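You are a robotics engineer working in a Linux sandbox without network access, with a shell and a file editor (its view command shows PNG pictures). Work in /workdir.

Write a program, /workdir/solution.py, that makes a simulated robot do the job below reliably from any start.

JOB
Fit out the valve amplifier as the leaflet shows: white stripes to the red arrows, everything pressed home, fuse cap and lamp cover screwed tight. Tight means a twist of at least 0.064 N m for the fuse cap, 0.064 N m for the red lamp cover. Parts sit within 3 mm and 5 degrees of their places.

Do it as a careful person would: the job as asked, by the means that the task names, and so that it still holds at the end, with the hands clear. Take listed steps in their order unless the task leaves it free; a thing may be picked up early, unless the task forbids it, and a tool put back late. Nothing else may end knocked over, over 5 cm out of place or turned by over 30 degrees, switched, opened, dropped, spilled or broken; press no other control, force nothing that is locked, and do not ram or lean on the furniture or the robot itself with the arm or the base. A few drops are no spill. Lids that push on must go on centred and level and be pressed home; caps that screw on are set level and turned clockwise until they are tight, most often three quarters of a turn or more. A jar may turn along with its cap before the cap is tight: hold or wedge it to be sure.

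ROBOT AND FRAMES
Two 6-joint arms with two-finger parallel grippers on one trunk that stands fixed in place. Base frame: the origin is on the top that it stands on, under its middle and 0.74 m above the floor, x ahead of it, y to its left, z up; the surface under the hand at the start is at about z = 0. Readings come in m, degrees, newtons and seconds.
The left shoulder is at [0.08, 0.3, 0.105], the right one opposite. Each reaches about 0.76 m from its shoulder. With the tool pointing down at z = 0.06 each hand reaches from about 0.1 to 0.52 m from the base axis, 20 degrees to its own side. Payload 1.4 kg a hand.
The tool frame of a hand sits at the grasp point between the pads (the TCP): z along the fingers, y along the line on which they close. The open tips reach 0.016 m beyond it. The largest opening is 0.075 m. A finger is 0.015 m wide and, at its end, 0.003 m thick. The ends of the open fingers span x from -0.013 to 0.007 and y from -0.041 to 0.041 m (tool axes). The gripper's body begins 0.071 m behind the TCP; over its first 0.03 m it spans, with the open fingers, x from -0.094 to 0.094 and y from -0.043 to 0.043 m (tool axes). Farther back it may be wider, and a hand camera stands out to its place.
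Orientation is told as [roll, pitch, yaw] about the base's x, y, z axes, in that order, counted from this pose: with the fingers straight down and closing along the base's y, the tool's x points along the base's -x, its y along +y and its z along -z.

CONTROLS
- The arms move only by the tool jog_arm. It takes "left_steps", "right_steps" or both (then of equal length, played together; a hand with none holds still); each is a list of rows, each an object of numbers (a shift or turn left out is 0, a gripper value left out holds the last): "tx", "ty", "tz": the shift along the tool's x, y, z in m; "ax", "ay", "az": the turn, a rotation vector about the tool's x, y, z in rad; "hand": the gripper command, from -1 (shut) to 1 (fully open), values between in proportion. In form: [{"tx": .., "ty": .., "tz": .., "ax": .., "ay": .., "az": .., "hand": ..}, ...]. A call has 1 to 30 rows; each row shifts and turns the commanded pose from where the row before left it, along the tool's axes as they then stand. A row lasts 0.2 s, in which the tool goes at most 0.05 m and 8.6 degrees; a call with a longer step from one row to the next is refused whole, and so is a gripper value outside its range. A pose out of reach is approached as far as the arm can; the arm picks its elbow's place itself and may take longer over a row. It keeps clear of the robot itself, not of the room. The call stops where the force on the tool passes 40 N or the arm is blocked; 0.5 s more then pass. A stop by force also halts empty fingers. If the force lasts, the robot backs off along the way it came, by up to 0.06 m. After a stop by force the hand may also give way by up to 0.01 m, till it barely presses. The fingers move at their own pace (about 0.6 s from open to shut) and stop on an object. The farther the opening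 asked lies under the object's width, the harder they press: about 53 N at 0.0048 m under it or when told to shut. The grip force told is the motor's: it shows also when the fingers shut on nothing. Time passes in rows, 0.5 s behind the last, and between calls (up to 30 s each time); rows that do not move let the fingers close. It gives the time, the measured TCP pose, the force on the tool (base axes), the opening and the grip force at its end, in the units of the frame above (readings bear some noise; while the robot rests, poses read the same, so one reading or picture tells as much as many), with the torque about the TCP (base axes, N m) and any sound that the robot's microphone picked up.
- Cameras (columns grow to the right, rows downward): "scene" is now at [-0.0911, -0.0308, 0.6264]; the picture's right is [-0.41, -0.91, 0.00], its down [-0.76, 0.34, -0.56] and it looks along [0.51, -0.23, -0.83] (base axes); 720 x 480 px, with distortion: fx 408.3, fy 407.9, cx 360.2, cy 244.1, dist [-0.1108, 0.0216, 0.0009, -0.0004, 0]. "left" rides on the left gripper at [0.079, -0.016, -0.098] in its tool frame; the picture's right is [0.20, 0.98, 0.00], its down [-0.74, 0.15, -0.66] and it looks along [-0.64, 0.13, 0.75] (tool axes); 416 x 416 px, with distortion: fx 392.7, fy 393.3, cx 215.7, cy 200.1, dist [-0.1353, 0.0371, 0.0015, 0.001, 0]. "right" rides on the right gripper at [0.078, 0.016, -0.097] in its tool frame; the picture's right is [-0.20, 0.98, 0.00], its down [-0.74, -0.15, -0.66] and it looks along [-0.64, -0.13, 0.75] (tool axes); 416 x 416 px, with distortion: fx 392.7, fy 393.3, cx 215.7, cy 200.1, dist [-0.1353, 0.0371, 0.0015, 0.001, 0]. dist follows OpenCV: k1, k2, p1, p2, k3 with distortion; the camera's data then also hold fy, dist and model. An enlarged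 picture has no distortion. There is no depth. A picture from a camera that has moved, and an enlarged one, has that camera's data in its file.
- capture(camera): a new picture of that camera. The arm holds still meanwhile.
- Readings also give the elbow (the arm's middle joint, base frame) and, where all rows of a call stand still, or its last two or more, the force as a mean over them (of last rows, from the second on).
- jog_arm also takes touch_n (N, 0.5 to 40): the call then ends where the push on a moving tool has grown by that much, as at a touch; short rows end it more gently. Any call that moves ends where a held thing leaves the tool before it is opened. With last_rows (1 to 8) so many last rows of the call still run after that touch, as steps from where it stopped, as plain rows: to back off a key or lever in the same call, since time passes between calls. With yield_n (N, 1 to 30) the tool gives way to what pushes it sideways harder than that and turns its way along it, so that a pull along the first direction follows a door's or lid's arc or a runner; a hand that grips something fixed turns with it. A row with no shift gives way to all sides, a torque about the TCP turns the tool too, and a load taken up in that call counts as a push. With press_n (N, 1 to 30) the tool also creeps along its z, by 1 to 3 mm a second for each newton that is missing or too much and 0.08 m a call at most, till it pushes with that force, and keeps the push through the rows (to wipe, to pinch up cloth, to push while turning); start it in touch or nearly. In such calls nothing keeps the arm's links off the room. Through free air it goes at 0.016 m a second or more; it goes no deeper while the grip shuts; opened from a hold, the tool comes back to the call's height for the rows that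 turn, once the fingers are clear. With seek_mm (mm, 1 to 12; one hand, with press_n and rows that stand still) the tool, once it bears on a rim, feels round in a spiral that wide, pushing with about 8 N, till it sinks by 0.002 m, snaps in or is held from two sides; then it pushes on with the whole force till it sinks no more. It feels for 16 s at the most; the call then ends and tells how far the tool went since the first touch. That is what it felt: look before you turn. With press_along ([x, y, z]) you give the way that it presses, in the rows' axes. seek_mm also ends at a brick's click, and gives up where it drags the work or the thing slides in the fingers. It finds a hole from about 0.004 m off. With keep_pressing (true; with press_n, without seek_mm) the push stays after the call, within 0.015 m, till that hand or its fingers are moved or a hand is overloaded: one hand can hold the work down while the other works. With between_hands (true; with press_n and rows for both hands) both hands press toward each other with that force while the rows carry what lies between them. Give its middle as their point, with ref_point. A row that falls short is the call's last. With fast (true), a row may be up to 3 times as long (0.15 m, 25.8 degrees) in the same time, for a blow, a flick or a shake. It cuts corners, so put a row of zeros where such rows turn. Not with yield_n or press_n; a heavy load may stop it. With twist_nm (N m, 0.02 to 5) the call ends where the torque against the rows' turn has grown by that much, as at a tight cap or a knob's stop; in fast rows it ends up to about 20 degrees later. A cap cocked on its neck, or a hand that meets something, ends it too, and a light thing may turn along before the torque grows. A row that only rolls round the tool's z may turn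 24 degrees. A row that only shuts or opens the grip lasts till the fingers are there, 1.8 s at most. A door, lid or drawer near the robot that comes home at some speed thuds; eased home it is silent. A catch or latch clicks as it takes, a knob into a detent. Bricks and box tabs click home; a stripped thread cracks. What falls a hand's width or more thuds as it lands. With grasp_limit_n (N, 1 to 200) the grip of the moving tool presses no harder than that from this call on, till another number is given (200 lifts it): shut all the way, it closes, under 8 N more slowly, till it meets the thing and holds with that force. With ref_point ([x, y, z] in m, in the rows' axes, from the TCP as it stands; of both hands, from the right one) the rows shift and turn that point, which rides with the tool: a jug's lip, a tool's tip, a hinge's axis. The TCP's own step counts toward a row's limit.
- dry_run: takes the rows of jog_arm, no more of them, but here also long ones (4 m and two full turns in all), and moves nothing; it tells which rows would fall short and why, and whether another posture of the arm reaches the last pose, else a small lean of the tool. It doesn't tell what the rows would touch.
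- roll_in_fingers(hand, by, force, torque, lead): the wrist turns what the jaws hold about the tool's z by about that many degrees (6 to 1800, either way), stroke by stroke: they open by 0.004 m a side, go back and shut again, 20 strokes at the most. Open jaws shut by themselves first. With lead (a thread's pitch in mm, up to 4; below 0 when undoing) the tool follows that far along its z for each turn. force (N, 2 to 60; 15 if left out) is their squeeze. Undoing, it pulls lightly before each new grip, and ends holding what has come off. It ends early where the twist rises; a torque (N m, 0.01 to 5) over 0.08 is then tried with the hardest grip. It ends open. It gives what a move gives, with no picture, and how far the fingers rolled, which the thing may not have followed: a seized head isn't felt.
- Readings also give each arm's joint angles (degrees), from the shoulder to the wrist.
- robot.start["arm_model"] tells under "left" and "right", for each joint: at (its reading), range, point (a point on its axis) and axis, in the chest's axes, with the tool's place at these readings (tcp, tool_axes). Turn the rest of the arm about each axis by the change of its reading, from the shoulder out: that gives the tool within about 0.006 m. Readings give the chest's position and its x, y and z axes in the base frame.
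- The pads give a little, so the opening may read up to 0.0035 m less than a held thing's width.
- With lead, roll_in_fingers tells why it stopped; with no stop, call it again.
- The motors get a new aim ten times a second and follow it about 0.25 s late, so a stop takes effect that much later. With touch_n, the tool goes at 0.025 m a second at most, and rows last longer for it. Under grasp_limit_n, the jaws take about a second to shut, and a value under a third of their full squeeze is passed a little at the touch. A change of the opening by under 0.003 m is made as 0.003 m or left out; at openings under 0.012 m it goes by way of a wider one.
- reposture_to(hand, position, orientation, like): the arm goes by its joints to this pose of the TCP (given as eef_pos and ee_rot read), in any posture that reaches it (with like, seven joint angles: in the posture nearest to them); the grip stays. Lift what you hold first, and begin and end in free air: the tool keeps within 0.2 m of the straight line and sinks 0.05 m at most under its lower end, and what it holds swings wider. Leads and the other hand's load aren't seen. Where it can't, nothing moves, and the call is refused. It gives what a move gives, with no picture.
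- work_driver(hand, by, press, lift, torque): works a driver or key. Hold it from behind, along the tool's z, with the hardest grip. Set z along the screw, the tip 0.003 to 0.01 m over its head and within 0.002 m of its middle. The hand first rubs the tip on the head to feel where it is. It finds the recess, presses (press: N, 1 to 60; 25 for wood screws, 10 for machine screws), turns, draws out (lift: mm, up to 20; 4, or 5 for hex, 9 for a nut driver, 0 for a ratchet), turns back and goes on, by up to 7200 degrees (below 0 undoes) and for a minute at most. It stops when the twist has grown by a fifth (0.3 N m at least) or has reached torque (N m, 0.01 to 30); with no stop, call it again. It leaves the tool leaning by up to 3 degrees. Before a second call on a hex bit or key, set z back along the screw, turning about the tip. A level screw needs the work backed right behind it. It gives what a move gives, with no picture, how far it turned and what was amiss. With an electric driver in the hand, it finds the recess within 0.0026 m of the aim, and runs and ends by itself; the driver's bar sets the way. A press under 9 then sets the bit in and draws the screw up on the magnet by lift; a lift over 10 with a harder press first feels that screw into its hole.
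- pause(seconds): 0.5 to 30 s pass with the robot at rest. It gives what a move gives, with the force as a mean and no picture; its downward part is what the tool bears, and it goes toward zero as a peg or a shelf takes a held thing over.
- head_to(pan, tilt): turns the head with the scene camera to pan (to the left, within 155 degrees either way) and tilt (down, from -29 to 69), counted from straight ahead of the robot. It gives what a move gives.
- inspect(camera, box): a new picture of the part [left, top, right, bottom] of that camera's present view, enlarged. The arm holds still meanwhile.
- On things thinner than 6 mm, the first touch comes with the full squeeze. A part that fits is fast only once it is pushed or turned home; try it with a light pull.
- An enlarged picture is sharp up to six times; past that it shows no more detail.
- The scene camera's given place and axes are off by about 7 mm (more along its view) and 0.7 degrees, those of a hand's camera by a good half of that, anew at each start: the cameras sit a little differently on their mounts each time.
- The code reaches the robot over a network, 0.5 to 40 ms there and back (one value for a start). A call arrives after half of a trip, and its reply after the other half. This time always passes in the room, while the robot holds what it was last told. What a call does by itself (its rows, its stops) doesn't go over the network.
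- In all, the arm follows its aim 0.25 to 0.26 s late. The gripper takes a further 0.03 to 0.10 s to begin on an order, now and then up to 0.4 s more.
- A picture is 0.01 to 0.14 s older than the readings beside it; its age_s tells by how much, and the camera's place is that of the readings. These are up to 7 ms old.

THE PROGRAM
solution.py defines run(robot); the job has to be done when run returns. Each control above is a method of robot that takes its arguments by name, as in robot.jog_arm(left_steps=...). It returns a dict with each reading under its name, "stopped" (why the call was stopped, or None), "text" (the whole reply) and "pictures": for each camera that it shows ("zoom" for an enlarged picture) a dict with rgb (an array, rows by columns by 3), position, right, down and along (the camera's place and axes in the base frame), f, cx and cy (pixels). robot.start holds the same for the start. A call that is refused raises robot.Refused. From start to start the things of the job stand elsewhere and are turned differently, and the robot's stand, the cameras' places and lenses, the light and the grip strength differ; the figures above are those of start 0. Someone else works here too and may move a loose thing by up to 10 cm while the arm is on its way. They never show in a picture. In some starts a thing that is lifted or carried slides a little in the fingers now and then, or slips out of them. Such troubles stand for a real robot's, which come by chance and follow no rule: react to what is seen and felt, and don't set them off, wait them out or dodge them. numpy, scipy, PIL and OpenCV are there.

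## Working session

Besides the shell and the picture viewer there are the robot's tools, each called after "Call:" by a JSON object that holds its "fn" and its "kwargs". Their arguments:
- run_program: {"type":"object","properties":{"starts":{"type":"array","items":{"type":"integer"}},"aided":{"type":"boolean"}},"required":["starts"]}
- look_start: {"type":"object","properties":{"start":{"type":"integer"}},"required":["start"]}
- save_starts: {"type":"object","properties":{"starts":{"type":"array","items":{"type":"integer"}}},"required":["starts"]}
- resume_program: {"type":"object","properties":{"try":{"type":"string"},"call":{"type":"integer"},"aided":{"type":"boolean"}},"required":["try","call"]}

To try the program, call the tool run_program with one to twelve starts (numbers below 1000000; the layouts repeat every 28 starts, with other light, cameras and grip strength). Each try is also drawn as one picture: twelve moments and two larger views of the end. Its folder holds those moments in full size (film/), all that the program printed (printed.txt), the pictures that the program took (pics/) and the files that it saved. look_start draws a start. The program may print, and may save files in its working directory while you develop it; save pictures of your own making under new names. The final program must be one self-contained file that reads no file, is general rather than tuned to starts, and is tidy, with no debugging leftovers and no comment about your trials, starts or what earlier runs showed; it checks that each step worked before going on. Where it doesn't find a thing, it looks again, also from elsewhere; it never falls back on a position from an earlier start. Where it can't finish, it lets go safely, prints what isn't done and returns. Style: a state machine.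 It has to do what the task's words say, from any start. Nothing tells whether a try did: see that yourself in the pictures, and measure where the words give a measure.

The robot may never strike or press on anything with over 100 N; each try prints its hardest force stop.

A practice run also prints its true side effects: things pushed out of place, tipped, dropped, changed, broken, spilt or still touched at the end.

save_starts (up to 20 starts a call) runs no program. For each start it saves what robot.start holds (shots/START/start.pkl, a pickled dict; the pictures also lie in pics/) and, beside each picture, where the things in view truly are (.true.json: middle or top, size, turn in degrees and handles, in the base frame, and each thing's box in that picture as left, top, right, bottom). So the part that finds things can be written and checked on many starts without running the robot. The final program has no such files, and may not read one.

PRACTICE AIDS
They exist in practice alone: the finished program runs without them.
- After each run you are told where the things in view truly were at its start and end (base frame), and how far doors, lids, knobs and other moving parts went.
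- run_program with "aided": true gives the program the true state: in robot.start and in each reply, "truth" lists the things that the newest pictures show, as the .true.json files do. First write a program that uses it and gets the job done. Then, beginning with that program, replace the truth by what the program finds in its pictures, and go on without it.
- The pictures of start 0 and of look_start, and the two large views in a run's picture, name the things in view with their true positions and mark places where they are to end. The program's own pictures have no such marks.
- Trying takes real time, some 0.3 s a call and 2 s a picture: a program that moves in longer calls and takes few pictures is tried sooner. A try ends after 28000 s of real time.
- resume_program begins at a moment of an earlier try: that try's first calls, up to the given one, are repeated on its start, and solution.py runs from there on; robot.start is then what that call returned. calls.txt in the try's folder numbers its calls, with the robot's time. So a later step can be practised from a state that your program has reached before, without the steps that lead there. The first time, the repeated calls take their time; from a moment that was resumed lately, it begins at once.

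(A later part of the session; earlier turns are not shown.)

```bash
cd /workdir; cat src/65_edges.py; cat dev/wrap.py; cat dev/w_all.py; cat build.sh; cat /tmp/w/sub.py
```

```text
# ----------------------------------------------------------------------------
# Measuring a part exactly by its edges
# ----------------------------------------------------------------------------

@dataclass
class Contour:
    """What shows as edges: rims, and the sides of opaque and of clear stretches. All are (height, radius) in mm."""

    opaque: list
    rims: list
    clear: tuple = ()

    def edges(self, eye, spacing):
        """Points on the edges that show from a place in the part's frame, and the ways in which the edges run."""
        eye, points, runs = eye / MM, [], []
        for line in (*self.opaque, *self.clear):
            for (z0, r0), (z1, r1) in zip(line, line[1:]):
                slope = (r1 - r0) / (z1 - z0)
                cosine = (r0 + slope * (eye[2] - z0)) / np.hypot(*eye[:2])
                count = round((z1 - z0) * np.hypot(*unit(eye - z0 * UP)[:2]) / spacing / (1 + (line in self.clear)))
                for angle in heading(eye) + np.array([1, -1]) * np.arccos(cosine) if abs(cosine) < 1 else ():
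                    out, rise = np.array([np.cos(angle), np.sin(angle), 0]), (np.arange(count)[:, None] + 0.5) / max(count, 1) * (z1 - z0)
                    points.append((r0 + slope * rise) * out + (z0 + rise) * UP)
                    runs.append(np.tile(unit(slope * out + UP), (count, 1)))
        for z, radius in self.rims:
            ring = circle(int(5 * radius / spacing))
            points.append(radius * ring + z * UP)
            runs.append(np.cross(UP, ring))
        points, runs = np.concatenate(points), np.concatenate(runs)
        rays, shows = eye - points, np.ones(len(points), bool)
        nearest = -np.sum(points[:, :2] * rays[:, :2], 1) / np.sum(rays[:, :2] ** 2, 1)
        for heights, radii in map(np.transpose, self.opaque):
            levels = np.clip(heights, heights[0] + 0.01, heights[-1] - 0.01)
            shares = np.column_stack([nearest, (levels - points[:, 2:]) / (rays[:, 2:] + 1e-9)])
            x, y, z = np.moveaxis(points[:, None] + shares[..., None] * rays[:, None], -1, 0)
            shows &= ~np.any((shares > 0) & (np.hypot(x, y) < np.interp(z, heights, radii, 0, 0) - 0.1), 1)
        return points[shows] * MM, runs[shows]


def valve_contour(base_top, micas, getter, glass):
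    base, discs = [(14, 12.7), (15, 14.3), (base_top, 14.3)], [[(z - 0.3, 10.7), (z + 0.3, 10.7)] for z in micas]
    return Contour([base, *discs, getter], base + [getter[0]] + [(z, 10.7) for z in micas], [[(base_top, 12.8)] + glass])


CONTOURS = {
    TALL: valve_contour(32.4, (43.4, 80.5), [(92.8, 14), (97.4, 10.8), (99.4, 4)],
                        [(37, 16), (89.9, 15.9), (94.8, 14.3), (98.5, 9), (100, 3)]),
    RECTIFIER: valve_contour(36.5, (48, 92), [(104.2, 12), (108.7, 10.7), (111, 3)],
                             [(43.4, 14), (76.8, 19.3), (88, 16.5), (94.6, 13.1), (104, 12.8), (109, 10.8)]),
    SHORT: valve_contour(32.4, (44, 57.2), [(72, 10.3), (73.8, 7.5), (75.2, 3)], [(36.6, 13.7), (67.2, 13.8), (71.3, 12), (74.2, 7.7), (76, 3)]),
    CAPACITOR: Contour([[(14, 12.7), (15, 14.3), (28, 14.3)], [(28, 15.7), (29, 16.9), (80.3, 16.9), (82, 14.6)]],
                       [(14, 12.7), (15, 14.3), (28, 15.7), (29, 16.9), (82, 14.6), (82, 13.5)]),
    SHIELD: Contour([[(0, 17.6), (7.3, 17.6), (9, 17.15), (67.9, 17.15), (70, 15.2)]],
                    [(0, 17.6), (0, 16.4), (67.9, 17.15), (70, 15.2), (70, 7.5)]),
    KNOB: Contour([[(0, 11.65), (3, 11.65)], [(3, 10.2), (16.2, 9.1), (17, 8.15)]], [(0, 11.65), (3, 11.65), (17, 8.15)]),
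    COVER: Contour([[(0, 9.9), (12, 9.8), (13, 8.6), (20.3, 8.3), (24, 5.8), (25.3, 2.8)]], [(0, 9.9), (0, 7)]),
    CAP: Contour([[(0, 10.05), (16, 10.05), (18, 8.6)]], [(0, 10.05), (18, 8.6)]),
    BULB: Contour([[(0, 4.45), (14, 4.45)], [(14, 4.55), (22.5, 4.75), (26, 3.3)]], [(0, 4.45), (14, 4.55), (26, 3.3)]),
    FUSE: Contour([[(0, 3.15), (6, 3.15)], [(6, 2.95), (26, 2.95)], [(26, 3.15), (32, 3.15)]], [(0, 3.15), (6, 3.15), (26, 3.15), (32, 3.15)]),
    FUSE_IN_STAND: Contour([[(0, 9), (11.7, 9)], [(12, 2.95), (26, 2.95)], [(26, 3.15), (32, 3.15)]], [(0, 9), (11.7, 9), (26, 3.15), (32, 3.15)]),
    FUSE_POST: Contour([[(0, 9.5), (19.1, 9.5)], [(20, 6.55), (25.2, 6.55)]], [(19.1, 9.5), (20, 6.55), (25.2, 6.55), (25.2, 3.3)]),
    SOCKET: Contour([[(0, 16.05), (3.5, 16.05)]], [(3.5, 16.05)]),
    SHAFT: Contour([[(2, 3), (13, 3)]], [(2, 3), (13, 3)]),
    LAMP_POST: Contour([[(0, 9.5), (7, 9.5)], [(7, 6.6), (13, 6.6)]], [(6.8, 9.5), (13, 6.6), (13.5, 5.3)]),
}


def edges_across(sight, pixels, normals, reach):
    """For each pixel, how far off along its normal the strongest edges lie, and how clear they are."""
    steps, along = np.arange(-int(reach) - 3, int(reach) + 4), normals[:, ::-1] * (1, -1)
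    lines = np.mean([sample(sight.rgb, pixels[:, None] + steps[:, None] * normals[:, None] + side * along[:, None]) for side in (-1.2, 0, 1.2)], 0)
    slope = np.linalg.norm(lines[:, 2:] - lines[:, :-2], axis=-1)
    before, here, after = slope[:, :-2], slope[:, 1:-1], slope[:, 2:]
    clear = np.where((here > before) & (here >= after), np.tanh((here / np.sqrt(lines[:, 2:-2].mean(-1) + 10)) ** 2 / 3), 0)
    places = steps[2:-2] + 0.5 * (before - after) / np.minimum(before - 2 * here + after, -1e-6)
    best = np.argsort(-clear * np.exp(-0.5 * (steps[2:-2] / reach) ** 2), axis=1)[:, :6]
    return np.take_along_axis(places, best, 1), np.take_along_axis(clear, best, 1)


def fit_edges(sight, kind, frame, pivot, moves):
    """Fits a part to the edges in a picture; returns its frame and the share of its edges that are met.

    The moves are shifts and turns about the pivot by which it may well be off.
    """
    picture, total, scale = sight.picture, np.zeros(len(moves)), sight.picture.scale_at(pivot)
    fine, chance = max(0.00015 / scale, 0.6), np.random.default_rng(0)

    def moved(offsets):
        return pose(place=pivot) @ from_step(offsets @ moves) @ pose(place=-pivot) @ frame

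    for doubt in (1.0, 0.15):
        now = moved(total)
        local, runs = CONTOURS[kind].edges(apply(inverse(now), sight.eye), max(kind.radius / MM / 14, 0.4))
        points = apply(now, local)
        shows = sight.sees(points)
        if shows.sum() < 20:
            return frame, 0.0
        points, runs = points[shows], runs[shows] @ now[:3, :3].T
        pixels = picture.project(points)
        normals = unit(picture.project(points + 1e-4 * runs) - pixels)[:, ::-1] * (1, -1)
        shifts = moves[:, None, :3] + np.cross(moves[:, None, 3:], points - pivot)
        effects = np.sum((picture.project(points + 0.01 * shifts) - pixels) * normals, -1) / 0.01
        spread = doubt * np.percentile(np.linalg.norm(effects, axis=0), 80)
        places, clear = edges_across(sight, pixels, normals, 2.5 * spread + 3 * fine)
        offsets = doubt * chance.normal(size=(int(50 * doubt), len(moves))) * np.linspace(0, 1.5, int(50 * doubt))[:, None]
        for width in np.geomspace(max(0.4 * spread, 1.5 * fine), fine, 10):
            votes = clear * np.exp(-0.5 * ((places - (offsets @ effects)[..., None]) / width) ** 2)
            weights = votes / (votes.sum(-1, keepdims=True) + 0.2) * 25 / len(points) / width ** 2
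            normal = np.einsum("mn,in,jn->mij", weights.sum(-1), effects, effects) + np.eye(len(moves))
            offsets = np.linalg.solve(normal, ((weights * places).sum(-1) @ effects.T - total)[..., None])[..., 0]
        met = votes.max(-1).mean(1)
        best = np.argmax(met - 0.005 * np.sum((offsets + total) ** 2, 1))
        total = total + offsets[best]
    return moved(total), float(met[best]) * min(shows.mean() / 0.3, 1)


def fit_near(sight, kind, frame, pivot, moves, starts, judge=lambda *fit: fit):
    """The best fit from the frame itself and from some starts, which are given as multiples of the moves."""
    fits = []
    for offsets in [np.zeros(len(moves)), *starts]:
        step = offsets @ moves
        start = pose(place=pivot) @ from_step(step) @ pose(place=-pivot) @ frame
        fitted, met = judge(*fit_edges(sight, kind, start, pivot + step[:3], moves))
        fits.append((met - 0.03 * offsets.any(), fitted, met))
    return max(fits, key=lambda fit: fit[0])[1:]


def end_on(sight, part, reach):
    """The moves that show if a camera looks along a long part from close by, which are mostly those across its view; else None."""
    ray = unit(part.middle - sight.eye)
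    if part.kind.length > 0.05 and abs(ray @ part.frame[:3, 2]) > END_ON and sight.picture.scale_at(part.middle) < 0.0005:
        return np.array([reach, reach, 0.4 * reach, 1 * DEG, 1 * DEG, 0])[:, None] * np.kron(np.eye(2), along_axis(ray, ray)[:3, :3].T)
    return None


def base_share(sight, kind, frame):
    """How much a valve's base has its own colour, as far as it is in view."""
    if not kind.stripe:
        return 1.0
    points = apply(frame, np.linspace(*kind.stripe, 4)[:, None, None] * MM * UP + 0.0143 * circle(24))
    shows = sight.sees(points) & (circle(24) @ frame[:3, :3].T @ unit(sight.eye - points.mean((0, 1))) > 0.4)
    shares = sight.share(sight.picture.project(points), COLOURS.index(kind.look[3][2]))
    return (shares[shows].sum() + 3) / (shows.sum() + 3)


def refit(sight, bench, part, reach=0.003):
    """Fits a resting part anew, in each way of resting that is still in question; returns how surely it shows."""
    kind, fits = FUSE_IN_STAND if part.in_stand else part.kind, []
    across = end_on(sight, part, reach) if part.examined else None
    starts = [bench.rested(part, way) for way in ((1,) if part.oriented or part.stands or across is not None else (1, -1))]
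    if kind in STANDERS and not part.handled and not part.stands:
        starts.append(bench.stood(kind, part.middle))
    for foot, axis in starts:
        start, stands = along_axis(axis, foot), abs(axis[2]) > 0.8
        moves = np.diag([reach, reach, 0.0015, 1 * DEG, 1 * DEG, 0 if stands else reach / kind.length]) if across is None else across
        frame, met = fit_near(sight, kind, start, part.middle, moves, 1.8 * circle(4) @ np.eye(3, 6))
        if (part.examined or stands > part.stands) and met < part.kind.least:
            wider = fit_near(sight, kind, start, part.middle, moves, 3.6 * circle(10) @ np.eye(3, 6))[0]
            wider, better = fit_edges(sight, kind, wider, part.middle, moves)
            frame, met = (wider, better) if better > met + 0.03 else (frame, met)
        met *= 1 if part.examined else min(base_share(sight, kind, frame) / 0.3, 1)
        fits.append((met + 0.05 * stands, met, frame))
    fits.sort(key=lambda fit: -fit[0])
    _, met, frame = fits[0]
    if met > DOUBTFUL * part.kind.least:
        part.move_to(frame[:3, 3], frame[:3, 2])
        part.oriented |= met > part.kind.least and (len(fits) > 1 and met - fits[1][1] > 0.12 or part.stands)
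        study(sight, part)
    return met


def pinched(kind, grip):
    """How a part sits in the tool's frame once the pads have centred it and squared it up, and the height at which they hold it."""
    foot, axis = grip[:3, 3], grip[:3, 2].copy()
    crosswise = abs(axis[1]) < 0.6
    height = np.clip((np.array([0, 0, TIP_Z - 0.005]) - foot) @ axis, 0, kind.length) if crosswise else kind.length / 2
    pinch = (foot + height * axis) * (1, 0, 1)
    axis = unit(axis * (1, not crosswise, 1))
    return along_axis(axis, pinch - height * axis, grip[:3, 0]), height


def fit_held(sight, part, tool):
    """Fits a part between the fingers: as it was, as it has slid down, or anywhere near; returns the share of its edges that are met."""
    kind, squared = part.kind, pinched(part.kind, inverse(tool) @ part.frame)
    pinch, least, skew = apply(tool @ squared[0], squared[1] * UP), DOUBTFUL * kind.least, 4 * DEG if kind.length > 0.05 else 10 * DEG
    pads, across = tool[:3, 1], abs(unit(part.middle - sight.eye) @ part.frame[:3, 2]) > END_ON
    down = unit(pads * pads[2] - UP)
    ways = np.kron(np.eye(2), [np.cross(pads, down), pads, down])
    still = np.array([0.0008, 0.0004, 0.0008, 0.7 * DEG, 1 * DEG, 0.7 * DEG])[:, None] * ways
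    slid = np.array([0.0012, 0.0005, 0.003, 1.5 * DEG, 2 * DEG, 1.5 * DEG])[:, None] * ways
    loose = np.array([0.003, 0.0005, 0.003, 1.5 * DEG, 5 * DEG, 1.5 * DEG])[:, None] * ways
    if across:
        still[3::2] = slid[3::2] = loose[3::2] = 0
        still[:3, :3] -= 0.7 * np.outer(still[:3, :3] @ part.frame[:3, 2], part.frame[:3, 2])

    def likely(frame, met):
        grip = inverse(tool) @ frame
        square, height = pinched(kind, grip)
        off = np.linalg.norm(apply(grip, height * UP) - apply(square, height * UP)) > 0.003 or grip[:3, 2] @ square[:3, 2] < np.cos(skew)
        return (part.frame, min(met, 0.6 * kind.least)) if off else (frame, met)

    frame, met = likely(*fit_edges(sight, kind, part.frame, pinch, still))
    lower, near = np.outer((1.5, 3), np.eye(6)[2]), 1.8 * np.vstack([np.eye(6)[::2], -np.eye(6)[::2]])
    far = np.array([(x, 0, z, 0, turn, 0) for x, z, turn in itertools.product((-3, 0, 3), (-3, 0, 3), (-4, 0, 4))])
    for moves, starts, gain in ((slid, lower, 0.05), (loose, near, 0.12), (loose, far, 0.05)):
        if starts is not far or met < least:
            other, better = fit_near(sight, kind, tool @ squared[0], pinch, moves, starts, likely)
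            if better > max(met + gain + 0.1 * across, least):
                frame, met = other, better
    if met > least:
        part.move_to(frame[:3, 3], frame[:3, 2])
    return met
"""Dev harness: logs states, saves annotated pictures and a record of looks."""
import sys,time,pickle,warnings,traceback,os; sys.path.insert(0,'/workdir/dev'); warnings.simplefilter('ignore')
import sol
from sol import *
np.set_printoptions(precision=1,suppress=True,linewidth=220)
_f=open('log.txt','w'); _t=time.time(); J=[None]; TR=[[]]; TC=[None]; N=[0]; LIMIT=[1500]
def L(*a): print('%4.0f'%(J[0].rig.reply['clock'] if J[0] else 0),*a,file=_f,flush=True)
def extra(r): return ' | '.join(l for l in r['text'].split('\n') if not l.startswith(('left_','right_','chest','head','clock','left joints','right joints','truth')))
def around(obj,name,after=None,before=None):
    f=getattr(obj,name)
    def g(*a,**k):
        s=before(*a,**k) if before else None
        r=f(*a,**k)
        if after: after(r,s,*a,**k)
        return r
    setattr(obj,name,g)
def ch(p): return apply(inverse(J[0].bench.chassis),p)*1000
def truth_of(part):
    if TC[0] is None or J[0].bench is None: return None
    G=J[0].bench.chassis@inverse(TC[0]); T=[(apply(G,t['centre']),t) for t in TR[0] if t['name']==part.kind.name and 'centre' in t]
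    if not T: return None
    c,t=min(T,key=lambda e:np.linalg.norm(e[0]-part.middle)); return c,wrap(t.get('yaw',0)*DEG+heading(G[:3,0])),t.get('tilt')
def vs(part):
    t=truth_of(part)
    return '' if t is None else 'err %s tyaw %.0f/%.0f ttilt %s'%((part.middle-t[0])*1000,t[1]/DEG,heading(part.frame[:3,0 if part.stands else 2])/DEG,t[2])
def line(im,p,pts,col,closed=False):
    px=p.project(pts)
    if px.min()>-3000: cv2.polylines(im,[np.round((px*2+.5)*16).astype(np.int32)],closed,col,1,cv2.LINE_AA,4)
def outline(im,p,kind,frame,col):
    for h in (0,kind.length) if not kind.stripe else (.002,.014,.033,kind.length):
        line(im,p,apply(frame,kind.radius_at(h)*circle(24)+h*UP),col,True)
    if kind.stripe: line(im,p,apply(frame,[(.0143,0,.012),(.0143,0,.016)]),(0,0,255))
def shot(tag,sight,part,**k):
    N[0]+=1; p=sight.picture; im=cv2.resize(p.rgb[...,::-1].copy(),None,fx=2,fy=2,interpolation=cv2.INTER_CUBIC)
    outline(im,p,part.kind,part.frame,(0,255,0)); cv2.putText(im,'%d %s %s'%(N[0],tag,part.kind.name),(5,22),0,.7,(0,255,255),2)
    os.makedirs('m',exist_ok=True); cv2.imwrite('m/%03d.jpg'%N[0],im); rig=J[0].rig; B=J[0].bench
    d=dict(p.__dict__); d['rgb']=cv2.imencode('.png',p.rgb)[1]
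    pickle.dump(dict(tag=tag,pic=d,kind=part.kind.name,frame=part.frame,truth=truth_of(part),gains=J[0].eyes.gains[p.camera],joints={s:rig.joints(s) for s in SIDES},width={s:rig.width(s) for s in SIDES},
      chassis=B.chassis,rack=B.rack,tray=B.tray,leaflet=B.leaflet,parts=[(q.kind.name,q.frame,q.quality,q.fitted) for q in B.parts if q is not part],**k),open('m/%03d.pkl'%N[0],'wb'))
    return '#%d'%N[0]
def harness(robot,steps=None,kinds=None):
    job=Job(robot); J[0]=job; rig=job.rig
    if steps:
        for s in job.seats: s.done=s.step not in steps or bool(kinds and s.kind not in kinds)
    FO=lambda side:np.array(rig.reply[side+'_contact_force'])
    def jogged(side,joints,*a,**k): Q['jog']=np.reshape(joints,(-1,6))
    around(rig,'jog',before=jogged)
    def called(r,s,control,**k):
        if 'truth' in r and control in('capture','inspect'):
            TR[0]=r['truth']
            for t in r['truth']:
                if t['name']=='amplifier chassis': TC[0]=flat_pose(*t['centre'][:2],(t['yaw']+90)*DEG)@pose(place=(-.0045,.002,0))
        if r.get('stopped') or 'heard' in r['text'] or 'out of reach' in r['text']: L('   !',control,extra(r)[:300])
        if 'out of reach' in r['text'] and control=='jog_arm': L('     rows',np.round(Q['jog'][::3]/DEG).astype(int).tolist())
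    around(rig,'call',called)
    for st in State:
        if st is State.DONE: continue
        def make(st,f):
            def g():
                t=time.process_time()
                if rig.reply['clock']>LIMIT[0] and st is State.CHOOSE: L('TIME LIMIT'); return State.FINISH
                if rig.reply['clock']>LIMIT[0]+150: raise RuntimeError('time limit')
                try: r=f()
                except Trouble as e: L('TROUBLE in',st.value,':',e); raise
                B=job.bench; x=''
                if st in(State.SURVEY,State.SEARCH): x=str([(k.name,int(B.missing(k))) for k in KINDS if B.missing(k)])+' unseen %d'%len(job.eyes.unseen)
                if st is State.CHOOSE and r is State.APPROACH: x='=== %s at %s stands %d may_seat %d cost %.1f %s'%(job.part.kind.name,ch(job.part.middle),job.part.stands,job.may_seat,job.pick.cost,job.pick.side)
                if st is State.CARRY: x='-> %s %s'%('SEAT' if isinstance(job.place,Seat) else 'hole' if isinstance(job.place,Hole) else 'stand' if job.frame[2,2]>.8 else 'lay',ch(job.frame[:3,3]))+' toolz %s'%(rig.tool(job.arms.side)[:3,2]*100)
                L(st.value,'cpu %.1f'%(time.process_time()-t),x); return r
            return g
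        setattr(job,st.value,make(st,getattr(job,st.value)))
    def refitted(r,s,sight,bench,part,*a):
        if sight.picture.camera!='scene' and part is job.part: L('   check',shot('check',sight,part,prior=s),'q %.2f'%r,'moved',(part.frame[:3,3]-s[:3,3])*1000,'stripe',int(part.stripe_seen),'or',int(part.oriented),vs(part))
    around(sol,'refit',refitted,lambda sight,bench,part,*a:part.frame.copy())
    Q={}
    _fs=sol.find_stripe
    def held(r,s,sight,part,tool):
        Q.update(held=r)
        if r<.5*part.kind.least: L('   MISTAKEN',shot('hand',sight,part,prior=part.frame,level=None),'q %.2f'%r,vs(part))
    around(sol,'fit_held',held); around(sol,'find_stripe',lambda r,s,*a:Q.update(stripe=r))
    around(Eyes,'register',lambda r,s,*a:Q.update(reg=r))
    around(Eyes,'give_up',lambda r,s,e,part:L('   GIVE UP',part.kind.name,ch(part.middle)))
    around(rig.calibration,'take_in_level',lambda r,s,p,point,level:L('   level %.1f'%((point[2]-level)*1000),'->',(apply(r,point)-point)*1000))
    def looked(r,s,eyes,target=None,level=None):
        part=eyes.arms.held; d=step_between(s,eyes.arms.grip)
        L('   inhand',shot('hand',r,part,prior=rig.tool(eyes.arms.side)@s,level=level),'q %.2f'%Q['held'],'reg',Q['reg'],'stripe',int(Q.get('stripe',0)),'d',d[:3]*1000,d[3:]/DEG,'foot',ch(part.frame[:3,3]),vs(part))
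    around(Eyes,'look_in_hand',looked,lambda eyes,*a,**k:eyes.arms.grip.copy())
    around(Eyes,'find_holder',lambda r,s,eyes,sight,kind,place:L('   holder',ch(r),'d',(r-place)*1000))
    around(sol,'rack_holes',lambda r,s,*a:Q.update(holes=len(r[0])))
    def racked(r,s,eyes,sight,doubt):
        B=job.bench; c=sight.picture.camera; d=(sight.picture.frame@inverse(s[1]))
        L('   rack',c,'n',Q['holes'],r,'el %.0f'%(np.arcsin(-sight.picture.frame[2,2])/DEG),'d',(B.rack[:2,3]-s[0][:2,3])*1000,'%.1f'%(heading((inverse(s[0])@B.rack)[:3,0])/DEG),'cam moved',(apply(d,B.rack[:3,3])-B.rack[:3,3])*1000,Rotation.from_matrix(d[:3,:3]).as_rotvec()/DEG)
    around(Eyes,'find_rack',racked,lambda eyes,sight,doubt:(job.bench.rack.copy(),sight.picture.frame.copy()))
    around(rig,'push',lambda r,s,side,point,force:L('   push',force,'foot',ch(apply(rig.tool(side),point)),'F',FO(side)))
    around(Hands,'take',lambda r,s,h,part,pick:L('   take w %.1f'%(h.width*1000),'miss',step_between(pick.tool,rig.tool(pick.side))[:3]*1000,'F',FO(pick.side),'g',rig.reply[pick.side+'_grasp_force']))
    around(sol,'fit_near',lambda r,s,sight,*a:Q.update(near=r,sight=sight))
    def confirmed(r,s,eyes,part):
        f,m=Q['near']; x=''; p=Part(part.kind,f.copy())
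        if part.kind.stripe: x='stripe %d %.1f'%(_fs(Q['sight'],p),wrap(heading(p.frame[:3,0])-heading(job.bench.chassis[:3,0])-np.pi)/DEG)
        t=truth_of(part)
        if t and part.kind.stripe: x+=' TRUEYAW %.1f'%(wrap(t[1]-heading(job.bench.chassis[:3,0]))/DEG)
        L('   CONFIRM',shot('confirm',Q['sight'],p,prior=part.frame),part.kind.name,'q %.2f'%m,'d',(f[:3,3]-part.frame[:3,3])*1000,'tilt %.1f'%(np.arccos(f[2,2])/DEG),vs(part),x)
    around(Eyes,'find_seated',confirmed)
    foot=lambda:ch(apply(rig.tool(job.arms.side),job.arms.grip[:3,3]))
    around(Hands,'slide_in',lambda r,s,h,place,frame,way:L('   slide',way,'->',r,'foot',foot(),'aim',ch(frame[:3,3])))
    around(Hands,'lower_in',lambda r,s,h,place,frame:L('   lower ->',r,'foot',foot(),'aim',ch(frame[:3,3])))
    around(Hands,'touch_rim',lambda r,s,h,place,frame:L('   touch_rim ->',r,'foot',foot(),'aim',ch(frame[:3,3])))
    around(Hands,'stir',None,lambda h,frame,height,radius:L('   stir %.1f from'%(radius*1000),foot(),'F',FO(job.arms.side)))
    around(Descent,'hover_at',lambda r,s,d,*a:L('   hover miss',d.miss()*1000))
    around(rig,'twist',lambda r,s,side:L('   twist %.2f'%r,'w %.1f'%(rig.width(side)*1000),'z %.1f'%(rig.tool(side)[2,3]*1000),'F',FO(side)))
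    around(rig,'would_reach',lambda r,s,side,tool:r or L('   would not reach',side,own_arm_gaps(side,joints_for(side,tool))*1000))
    return job
def go(job):
    try: job.run()
    except Exception: L(traceback.format_exc()); print('CRASH')
    L('END real %.0f cpu %.0f'%(time.time()-_t,time.process_time()))
import sys; sys.path.insert(0,'/workdir/dev')
from wrap import *
SUB={17:(8,)}
def run(robot):
    n=int(os.getcwd().split('start')[-1])
    sol.MOST_SETBACKS=12 if n in SUB else 25; LIMIT[0]=420 if n in SUB else 2700
    go(harness(robot,steps=SUB.get(n)))
#!/bin/bash
# build.sh            -> pure solution.py ;  build.sh dev/xxx.py -> dev wrapper as solution.py
cd /workdir; cat src/*.py > dev/sol.py
if [ -n "$1" ]; then cp $1 solution.py; else cp dev/sol.py solution.py; fi
def sub(f,a,b,n=1):
    f='/workdir/src/'+f.replace('.py','')+'.py' if '/' not in f else f
    s=open(f).read(); assert s.count(a)>=1,(f,a); assert n==0 or s.count(a)==1,('many',f,a); open(f,'w').write(s.replace(a,b))
def between(f,a,z,b):
    """replace from a up to (not including) z"""
    f='/workdir/src/'+f.replace('.py','')+'.py' if '/' not in f else f
    s=open(f).read(); assert s.count(a)==1,(f,a,s.count(a)); i=s.index(a); j=s.index(z,i+1) if z else len(s); open(f,'w').write(s[:i]+b+s[j:])
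```

```bash
cd /workdir; grep -n "fuse cap\|red lamp" runs/034_start1/log.txt | head -5; awk '$1>=1880' runs/034_start1/log.txt | grep -v "twist\|hover miss" | cut -c1-210 | head -120
```

```text
3:  50 survey cpu 22.7 [('blue capacitor', 1), ('cream knob', 3), ('valve shield', 1), ('pilot bulb', 1), ('fuse cap', 1)] unseen 982
4:  74 search cpu 0.5 [('blue capacitor', 1), ('cream knob', 3), ('valve shield', 1), ('pilot bulb', 1), ('fuse cap', 1)] unseen 867
5:  77 search cpu 1.1 [('blue capacitor', 1), ('cream knob', 2), ('valve shield', 1), ('pilot bulb', 1), ('fuse cap', 1)] unseen 727
6:  79 search cpu 1.0 [('blue capacitor', 1), ('cream knob', 1), ('valve shield', 1), ('pilot bulb', 1), ('fuse cap', 1)] unseen 643
7:  83 search cpu 2.4 [('cream knob', 1), ('valve shield', 1), ('pilot bulb', 1), ('fuse cap', 1)] unseen 594
1895    stir 3.1 from [-61.5 -87.3  79.6] F [ 1.8 -0.5  5.3]
1903    push 8.0 foot [-67.1 -83.4  82.3] F [-1.   0.1 -0.6]
1903    stir 3.1 from [-67.1 -83.4  82.3] F [-1.   0.1 -0.6]
1910    push 8.0 foot [-67.4 -83.1  83.5] F [-2.7 -0.6 -2.1]
1910    lower -> False foot [-67.4 -83.1  83.5] aim [-63.6 -85.7  78. ]
1911    inhand #206 q 0.75 reg 13 stripe 1 d [ 0.4 -0.2 -0.1] [ 0.1 -0.1 -0. ] foot [-65.1 -82.3 108.3] err [ 1.8  1.1 -0.7] tyaw 33/-87 ttilt 3
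1911    holder [-63.4 -85.6  55.5] d [0.1 0.1 0. ]
1926    stir 3.1 from [-61.  -86.4  79.7] F [-0.4 -1.4  2.3]
1934    push 8.0 foot [-64.5 -81.9  80.7] F [-0.4 -0.3  0.4]
1934    stir 3.1 from [-64.5 -81.9  80.7] F [-0.4 -0.3  0.4]
1941    push 8.0 foot [-65.7 -82.1  81.2] F [-2.1 -0.3 -0.4]
1941    lower -> False foot [-65.7 -82.1  81.2] aim [-63.4 -85.6  78. ]
1942    inhand #207 q 0.77 reg 13 stripe 1 d [-0.2  0.2  0.1] [ 0.1 -0.  -0. ] foot [-63.5 -81.3 108.1] err [ 1.3  1.  -0.9] tyaw 33/-87 ttilt 3
1942    holder [-63.9 -86.   55.5] d [-0.4 -0.3  0. ]
1958    stir 3.1 from [-61.6 -88.   79.9] F [ 1.1 -0.5  2.9]
1965    push 8.0 foot [-64.6 -82.3  79.9] F [-2.  -0.7  1.6]
1965    lower -> True foot [-64.6 -82.3  79.9] aim [-63.9 -86.   78. ]
1968 insert cpu 3.1 
1968    CONFIRM #208 fuse cap q 0.16 d [-0.4  0.3 -0.3] tilt 0.7 err [ 2.8 -3.9 -1. ] tyaw 33/-87 ttilt 33 
1968 confirm cpu 0.2 
1968 choose cpu 0.0 
1970    CONFIRM #209 fuse cap q 0.14 d [ 0.6 -0.1 -0.8] tilt 0.3 err [ 2.8 -3.9 -1. ] tyaw 33/-87 ttilt 33 
1979 TROUBLE in screw : no fuse cap is between the fingers
1979    GIVE UP fuse cap [-63.9 -86.   87. ]
1982 recover cpu 0.0 
1983 search cpu 0.3 [('red lamp cover', 1), ('fuse cap', 1)] unseen 74
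1983 search cpu 0.0 [('red lamp cover', 1), ('fuse cap', 1)] unseen 74
1983 choose cpu 0.0 
1994    rack scene n 8 True el 56 d [4.  0.5] -0.0 cam moved [1.1 0.1 1.3] [ 0.  -0.1 -0. ]
1994 survey cpu 4.2 [('red lamp cover', 1), ('fuse cap', 1)] unseen 886
2000 search cpu 0.3 [('red lamp cover', 1), ('fuse cap', 1)] unseen 757
2006 search cpu 0.3 [('red lamp cover', 1), ('fuse cap', 1)] unseen 640
2012 search cpu 0.3 [('red lamp cover', 1), ('fuse cap', 1)] unseen 571
2014 search cpu 0.2 [('red lamp cover', 1), ('fuse cap', 1)] unseen 500
2015 search cpu 0.4 [('red lamp cover', 1), ('fuse cap', 1)] unseen 419
2021 search cpu 0.4 [('red lamp cover', 1), ('fuse cap', 1)] unseen 389
2025 search cpu 0.3 [('red lamp cover', 1), ('fuse cap', 1)] unseen 371
2032 search cpu 0.8 [('red lamp cover', 1), ('fuse cap', 1)] unseen 362
2034 search cpu 0.3 [('red lamp cover', 1), ('fuse cap', 1)] unseen 352
2039 search cpu 0.4 [('red lamp cover', 1), ('fuse cap', 1)] unseen 248
2045 search cpu 0.3 [('red lamp cover', 1), ('fuse cap', 1)] unseen 226
2050 search cpu 0.7 [('red lamp cover', 1), ('fuse cap', 1)] unseen 158
2056 search cpu 0.3 [('red lamp cover', 1), ('fuse cap', 1)] unseen 138
2058 search cpu 0.4 [('red lamp cover', 1), ('fuse cap', 1)] unseen 97
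2058 search cpu 0.0 [('red lamp cover', 1), ('fuse cap', 1)] unseen 97
2058 choose cpu 0.0 
2070    rack scene n 8 True el 56 d [3.7 0.5] -0.0 cam moved [1.  0.1 1.2] [ 0.  -0.1 -0. ]
2070 survey cpu 4.1 [('red lamp cover', 1), ('fuse cap', 1)] unseen 864
2077 search cpu 0.6 [('red lamp cover', 1), ('fuse cap', 1)] unseen 770
2083 search cpu 0.3 [('red lamp cover', 1), ('fuse cap', 1)] unseen 649
2088 search cpu 0.3 [('red lamp cover', 1), ('fuse cap', 1)] unseen 597
2090 search cpu 0.3 [('red lamp cover', 1), ('fuse cap', 1)] unseen 528
2092 search cpu 0.4 [('red lamp cover', 1), ('fuse cap', 1)] unseen 465
2094 search cpu 0.3 [('red lamp cover', 1), ('fuse cap', 1)] unseen 431
2100 search cpu 0.4 [('red lamp cover', 1), ('fuse cap', 1)] unseen 401
2104 search cpu 0.3 [('red lamp cover', 1), ('fuse cap', 1)] unseen 383
2110 search cpu 0.4 [('red lamp cover', 1), ('fuse cap', 1)] unseen 369
2116 search cpu 0.5 [('red lamp cover', 1), ('fuse cap', 1)] unseen 343
2122 search cpu 0.4 [('red lamp cover', 1), ('fuse cap', 1)] unseen 233
2127 search cpu 0.3 [('red lamp cover', 1), ('fuse cap', 1)] unseen 208
2130 search cpu 0.4 [('red lamp cover', 1), ('fuse cap', 1)] unseen 149
2135 search cpu 0.4 [('red lamp cover', 1), ('fuse cap', 1)] unseen 137
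2137 search cpu 0.3 [('red lamp cover', 1), ('fuse cap', 1)] unseen 119
2142 search cpu 0.3 [('red lamp cover', 1), ('fuse cap', 1)] unseen 109
2149 search cpu 0.3 [('red lamp cover', 1), ('fuse cap', 1)] unseen 102
2149 search cpu 0.1 [('red lamp cover', 1), ('fuse cap', 1)] unseen 79
2149 choose cpu 0.0 
2160    rack scene n 8 True el 56 d [3.8 0.5] 0.0 cam moved [1.  0.1 1.2] [ 0.  -0.1 -0. ]
2160 survey cpu 4.4 [('red lamp cover', 1), ('fuse cap', 1)] unseen 862
2166 search cpu 0.3 [('red lamp cover', 1), ('fuse cap', 1)] unseen 769
2172 search cpu 0.3 [('red lamp cover', 1), ('fuse cap', 1)] unseen 650
2178 search cpu 0.3 [('red lamp cover', 1), ('fuse cap', 1)] unseen 600
2179 search cpu 0.2 [('red lamp cover', 1), ('fuse cap', 1)] unseen 531
2181 search cpu 0.4 [('red lamp cover', 1), ('fuse cap', 1)] unseen 473
2183 search cpu 0.3 [('red lamp cover', 1), ('fuse cap', 1)] unseen 439
2189 search cpu 0.4 [('red lamp cover', 1), ('fuse cap', 1)] unseen 411
2193 search cpu 0.3 [('red lamp cover', 1), ('fuse cap', 1)] unseen 393
2199 search cpu 0.5 [('red lamp cover', 1), ('fuse cap', 1)] unseen 379
2201 search cpu 0.4 [('red lamp cover', 1), ('fuse cap', 1)] unseen 360
2206 search cpu 0.4 [('red lamp cover', 1), ('fuse cap', 1)] unseen 271
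2212 search cpu 0.3 [('red lamp cover', 1), ('fuse cap', 1)] unseen 243
2218 search cpu 0.3 [('red lamp cover', 1), ('fuse cap', 1)] unseen 216
2223 search cpu 0.3 [('red lamp cover', 1), ('fuse cap', 1)] unseen 189
2226 search cpu 0.4 [('red lamp cover', 1), ('fuse cap', 1)] unseen 152
2232 search cpu 1.0 [('red lamp cover', 1), ('fuse cap', 1)] unseen 140
2239 search cpu 0.3 [('red lamp cover', 1), ('fuse cap', 1)] unseen 129
2241 search cpu 0.5 [('red lamp cover', 1), ('fuse cap', 1)] unseen 125
2241 search cpu 0.3 [('red lamp cover', 1), ('fuse cap', 1)] unseen 64
2241 choose cpu 0.0 
2253    rack scene n 8 True el 56 d [3.5 0.4] 0.0 cam moved [0.9 0.1 1.1] [ 0.  -0.1 -0. ]
2253 survey cpu 4.5 [('red lamp cover', 1), ('fuse cap', 1)] unseen 861
2260 search cpu 0.4 [('red lamp cover', 1), ('fuse cap', 1)] unseen 760
2266 search cpu 0.3 [('red lamp cover', 1), ('fuse cap', 1)] unseen 643
2271 search cpu 0.3 [('red lamp cover', 1), ('fuse cap', 1)] unseen 591
2273 search cpu 0.3 [('red lamp cover', 1), ('fuse cap', 1)] unseen 525
2275 search cpu 0.4 [('red lamp cover', 1), ('fuse cap', 1)] unseen 465
2277 search cpu 0.3 [('red lamp cover', 1), ('fuse cap', 1)] unseen 428
2283 search cpu 0.4 [('red lamp cover', 1), ('fuse cap', 1)] unseen 400
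2287 search cpu 0.3 [('red lamp cover', 1), ('fuse cap', 1)] unseen 382
2293 search cpu 0.4 [('red lamp cover', 1), ('fuse cap', 1)] unseen 368
2296 search cpu 0.3 [('red lamp cover', 1), ('fuse cap', 1)] unseen 348
2301 search cpu 0.4 [('red lamp cover', 1), ('fuse cap', 1)] unseen 280
2307 search cpu 0.3 [('red lamp cover', 1), ('fuse cap', 1)] unseen 245
2310 search cpu 0.4 [('red lamp cover', 1), ('fuse cap', 1)] unseen 226
2311 search cpu 0.3 [('red lamp cover', 1), ('fuse cap', 1)] unseen 182
2316 search cpu 0.6 [('red lamp cover', 1), ('fuse cap', 1)] unseen 156
2322 search cpu 0.3 [('red lamp cover', 1), ('fuse cap', 1)] unseen 135
2325 search cpu 0.5 [('red lamp cover', 1), ('fuse cap', 1)] unseen 84
2325 search cpu 0.0 [('red lamp cover', 1), ('fuse cap', 1)] unseen 84
2325 choose cpu 0.0 
2337    rack scene n 8 True el 56 d [3.5 0.4] -0.0 cam moved [0.9 0.1 1.1] [ 0.  -0.1 -0. ]
2337 survey cpu 3.9 [('red lamp cover', 1), ('fuse cap', 1)] unseen 863
2343 search cpu 0.3 [('red lamp cover', 1), ('fuse cap', 1)] unseen 762
2349 search cpu 0.3 [('red lamp cover', 1), ('fuse cap', 1)] unseen 643
2354 search cpu 0.3 [('red lamp cover', 1), ('fuse cap', 1)] unseen 592
2356 search cpu 0.4 [('red lamp cover', 1), ('fuse cap', 1)] unseen 509
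2358 search cpu 0.4 [('red lamp cover', 1), ('fuse cap', 1)] unseen 448
2364 search cpu 0.4 [('red lamp cover', 1), ('fuse cap', 1)] unseen 416
2371 search cpu 0.3 [('red lamp cover', 1), ('fuse cap', 1)] unseen 397
2373 search cpu 0.2 [('red lamp cover', 1), ('fuse cap', 1)] unseen 370
```

```bash
cd /workdir; grep -n "stand \[.* 55.5\]" runs/03[0-4]_*/log.txt | head; grep -h CONFIRM runs/034_*/log.txt | awk '{for(i=1;i<=NF;i++) if($i=="q"){k=$4" "$5; print k, $(i+1)}}' | sort | awk '{k=$1" "$2; a[k]=a[k]" "$3} END{for(k in a) print k":"a[k]}'; cat dev/rec.py; ls runs/034_start0/pics | head -30 | tail -12; ls runs/034_start0/pics | wc -l
```

```text
runs/034_start2/log.txt:676:1408 carry cpu 0.5 -> stand [-66.  -45.   55.5] toolz [ 86.6   0.5 -50.1]
runs/034_start4/log.txt:759:1710 carry cpu 0.2 -> stand [-66.  -45.   55.5] toolz [ 85.7  -4.3 -51.4]
valve shield: 0.54 0.54 0.55 0.56 0.56 0.57 0.57 0.58 0.58 0.59 0.59 0.59 0.60 0.61 0.61 0.61 0.62 0.62 0.63 0.64 0.67 0.67
cream knob: 0.76 0.77 0.84 0.85 0.85 0.85 0.86 0.86 0.87 0.87 0.88 0.88 0.88 0.89 0.89 0.89 0.90 0.90 0.91 0.91
blue capacitor: 0.54 0.57 0.57 0.58 0.59 0.62 0.62 0.65
tall valve: 0.41 0.43 0.43 0.45 0.47 0.47 0.49 0.50 0.50 0.51 0.52 0.52 0.56 0.56 0.56 0.58
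short valve: 0.46 0.47 0.48 0.50 0.51 0.51 0.51 0.52 0.53 0.55 0.55 0.55 0.58 0.59
red lamp: 0.60 0.66 0.66 0.67 0.67 0.69 0.69 0.72 0.77 0.81
rectifier valve: 0.48 0.54 0.55 0.55 0.59 0.62 0.63 0.64 0.65 0.65 0.68 0.68
pilot bulb: 0.81 0.84 0.84 0.88
fuse cap: 0.14 0.16 0.52 0.58 0.59 0.61 0.68 0.76
white fuse: 0.67 0.68 0.73 0.73
from data import *
KIND={k.name:k for k in KINDS+[FUSE_POST,LAMP_POST]}
def recs(pattern,tags=None,kinds=None):
    out=[]
    for f in sorted(glob.glob('/workdir/runs/'+pattern+'/m/*.pkl')):
        d=pickle.load(open(f,'rb'))
        if (tags and d['tag'] not in tags) or (kinds and not any(k in d['kind'] for k in kinds)): continue
        d['p']=thaw(d['pic']); d['name']=f.split('/')[3].replace('start','')+'#'+f[-7:-4]; out.append(d)
    return out
def bench_for(d):
    B=Bench(d['chassis']); B.rack,B.tray,B.leaflet=d['rack'],d['tray'],d['leaflet']; B.parts=[Part(KIND[n],f,quality=q,fitted=x) for n,f,q,x in d['parts']]; return B
def sight_for(d,B=None):
    B=B or bench_for(d); return Sight(d['p'],d['gains'],Screens(bodies_for(d,B,d['p'].camera)+[s.corners() for p in B.parts if p.sure for s in p.solids()]))
def unroll(p,frame,zr,half,res=.00008):
    """picture resampled on the plane through the axis that faces the camera"""
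    F=along_axis(frame[:3,2],frame[:3,3],p.frame[:3,3]-frame[:3,3])
    z,y=np.meshgrid(np.arange(*zr,res),np.arange(-half,half,res))
    return np.ascontiguousarray(sample(p.rgb,p.project(apply(F,np.stack([0*y,y,z],-1))))[...,::-1])
def overlay(d,kind,frame,s,size=460,text=''):
    p=d['p']; loc,_=CONTOURS[kind].edges(apply(inverse(frame),p.frame[:3,3]),max(kind.radius/MM/14,.4)); P=apply(frame,loc); ok=s.sees(P); px=p.project(P[ok] if ok.any() else P)
    c=(px.min(0)+px.max(0))/2; k=size/(np.ptp(px,axis=0).max()*1.15+10); M=np.array([[k,0,size/2-k*c[0]],[0,k,size/2-k*c[1]]])
    im=cv2.warpAffine(p.rgb[...,::-1].copy(),M,(size,size),flags=cv2.INTER_CUBIC); im=(255*(im/255)**.75).astype(np.uint8)
    for x in (px-c)*k+size/2: cv2.circle(im,tuple(np.round(x*16).astype(int)),12,(0,255,0),-1,cv2.LINE_AA,4)
    cv2.putText(im,d['name']+' '+text,(3,14),0,.45,(0,255,255)); return im
def shape_of(d):
    k=KIND[d['kind']]; return FUSE_IN_STAND if k is FUSE and abs(d['frame'][2,3]-TRAY_TOP)<.003 and d['tag']!='hand' else k
017_left.json
017_left.png
020_left.json
020_left.png
022_right.json
022_right.png
024_right.json
024_right.png
027_right.json
027_right.png
030_right.json
030_right.png
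806
```

```bash
cd /workdir; awk '$1>=1405 && $1<=1450' runs/034_start2/log.txt | grep -n "check\|===" | cut -c1-200;  awk '$1>=1705 && $1<=1750' runs/034_start4/log.txt | grep "check\|===" | cut -c1-200; cat mont.py; cat dev/data.py
```

```text
4:1413 choose cpu 1.5 === red lamp cover at [-66. -45.  68.] stands 1 may_seat 1 cost 0.5 right
5:1417    check #172 q 0.76 moved [-0.8  0.9  1.1] stripe 0 or 1 
1714 choose cpu 1.4 === red lamp cover at [-66. -45.  68.] stands 1 may_seat 1 cost 0.6 right
1719    check #182 q 0.79 moved [0.8 0.5 0. ] stripe 0 or 1 
import sys, cv2, numpy as np
def mont(files, out, cols=2, scale=1.0, label=True):
    ims=[]
    for f in files:
        im=cv2.imread(f) if isinstance(f,str) else f
        if scale!=1: im=cv2.resize(im,None,fx=scale,fy=scale,interpolation=cv2.INTER_AREA if scale<1 else cv2.INTER_CUBIC)
        if label and isinstance(f,str): cv2.putText(im,f.split('/')[-1][:-4],(3,14),0,0.45,(0,255,255),1)
        ims.append(im)
    h=max(i.shape[0] for i in ims); w=max(i.shape[1] for i in ims)
    rows=(len(ims)+cols-1)//cols
    M=np.zeros((rows*h,cols*w,3),np.uint8)
    for k,i in enumerate(ims):
        M[(k//cols)*h:(k//cols)*h+i.shape[0],(k%cols)*w:(k%cols)*w+i.shape[1]]=i
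    cv2.imwrite(out,M)
if __name__=='__main__':
    mont(sys.argv[4:],sys.argv[1],int(sys.argv[2]),float(sys.argv[3]))
import sys,glob,pickle,time,warnings; sys.path.insert(0,'/workdir/dev'); sys.path.insert(0,'/workdir'); warnings.simplefilter('ignore')
from sol import *
from mont import mont
np.set_printoptions(precision=1,suppress=True,linewidth=200)
def thaw(d):
    p=Picture.__new__(Picture); p.__dict__.update(d); p.rgb=cv2.imdecode(d['rgb'],1); return p
def load(i,pics=True):
    f=[f for n in (14,15,16,17) for f in glob.glob(f'/workdir/runs/0{n}_start{i}/rec.pkl')][-1]
    D=pickle.load(open(f,'rb')); T={}
    for r in D['rec']:
        if pics: r['p']=thaw(r['pic'])
        for t in r['truth']:
            if 'centre' in t and not any(u['name']==t['name'] and np.linalg.norm(np.subtract(u['centre'],t['centre']))<.01 for u in T.values()): T[len(T)]=t
    D['truth']=list(T.values()); D['chassis']=D['rec'][-1]['chassis']; D['start']=pickle.load(open(f'/workdir/shots/{i}/start.pkl','rb'))
    return D
def true_chassis(D):
    t=[t for t in D['truth'] if t['name']=='amplifier chassis']
    if t: return flat_pose(*t[0]['centre'][:2],(t[0]['yaw']+90)*DEG)@pose(place=(-.0045,.002,0))
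    return flat_pose(.3405,-.278,0)
def truths(D):
    G=D['chassis']@inverse(true_chassis(D)); out=[]
    for t in D['truth']:
        t=dict(t); t['c']=apply(G,t['centre']); t['y']=t.get('yaw',0)*DEG+heading(G[:3,0]); out.append(t)
    return out
def draw(im,p,pts,col=(0,255,0),closed=True,k=1):
    px=p.project(pts)
    if px.min()>-3000: cv2.polylines(im,[np.round((px*k+(k-1)/2)*16).astype(np.int32)],closed,col,1,cv2.LINE_AA,4)
def bgr(p,k=1): return cv2.resize(p.rgb[...,::-1].copy(),None,fx=k,fy=k,interpolation=cv2.INTER_CUBIC)
def bodies_for(r,bench,cam,fx=True):
    b=[s.corners() for s in bench.fixtures()] if fx else [s.corners() for s in bench.fixtures()[:10]]
    for S in SIDES:
        if S!=cam: b+=[s.corners() for s in arm_solids(S,r['joints'][S])]
        b+=finger_corners(tool_pose(S,r['joints'][S]),r['width'][S])
    return b
def recalibrate(D,tiles=True):
    C=Calibration(D['start']); C.nominal_mount=D['mount']; C.state=D['state'].copy(); C.covariance=D['cov'].copy()
    R=[r for r in D['rec'] if r['p'].camera=='scene']
    if tiles:
        for r in R:
            if r['tag']=='wide': C.head_moved()
            elif r['tag']=='tile': r['n']=C.take_in(r['p'],Screens([]),.012)
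    C.head_moved()
    for r in R: C.locate(r['p'])
    D['chassis']=C.chassis; return C
def scene_setup(i,tiles=True):
    D=load(i); R=[r for r in D['rec'][1:] if r['p'].camera=='scene']; recalibrate(D,tiles); B=Bench(D['chassis']); S=[]; g=np.ones(3)
    for r in R:
        sc=Screens(bodies_for(r,B,'scene',False)); h=white_balance(r['p'],B.chassis,sc); g=g if h is None else h; r['g']=h; S.append(Sight(r['p'],g,sc))
    B.rack=fit_outline(S,B.rack,board_outline(RACK_HALF,RACK_TOP),'wood'); B.tray=fit_outline(S,B.tray,board_outline(TRAY_HALF,TRAY_TOP),'wood'); B.leaflet=fit_outline(S,B.leaflet,leaflet_outline,'pale')
    for s,r in zip(S,R): s.screens=Screens(bodies_for(r,B,'scene'))
    return D,B,[s for s,r in zip(S,R) if r['tag']=='tile'],[s for s,r in zip(S,R) if r['tag']=='wide']
```

```bash
cd /workdir; rm -f /tmp/a.png; python mont.py /tmp/a.png 2 0.7 runs/034_start2/m/172.jpg runs/034_start4/m/182.jpg runs/034_start1/m/208.jpg runs/034_start0/m/120.jpg
```

```text
(no output)
```

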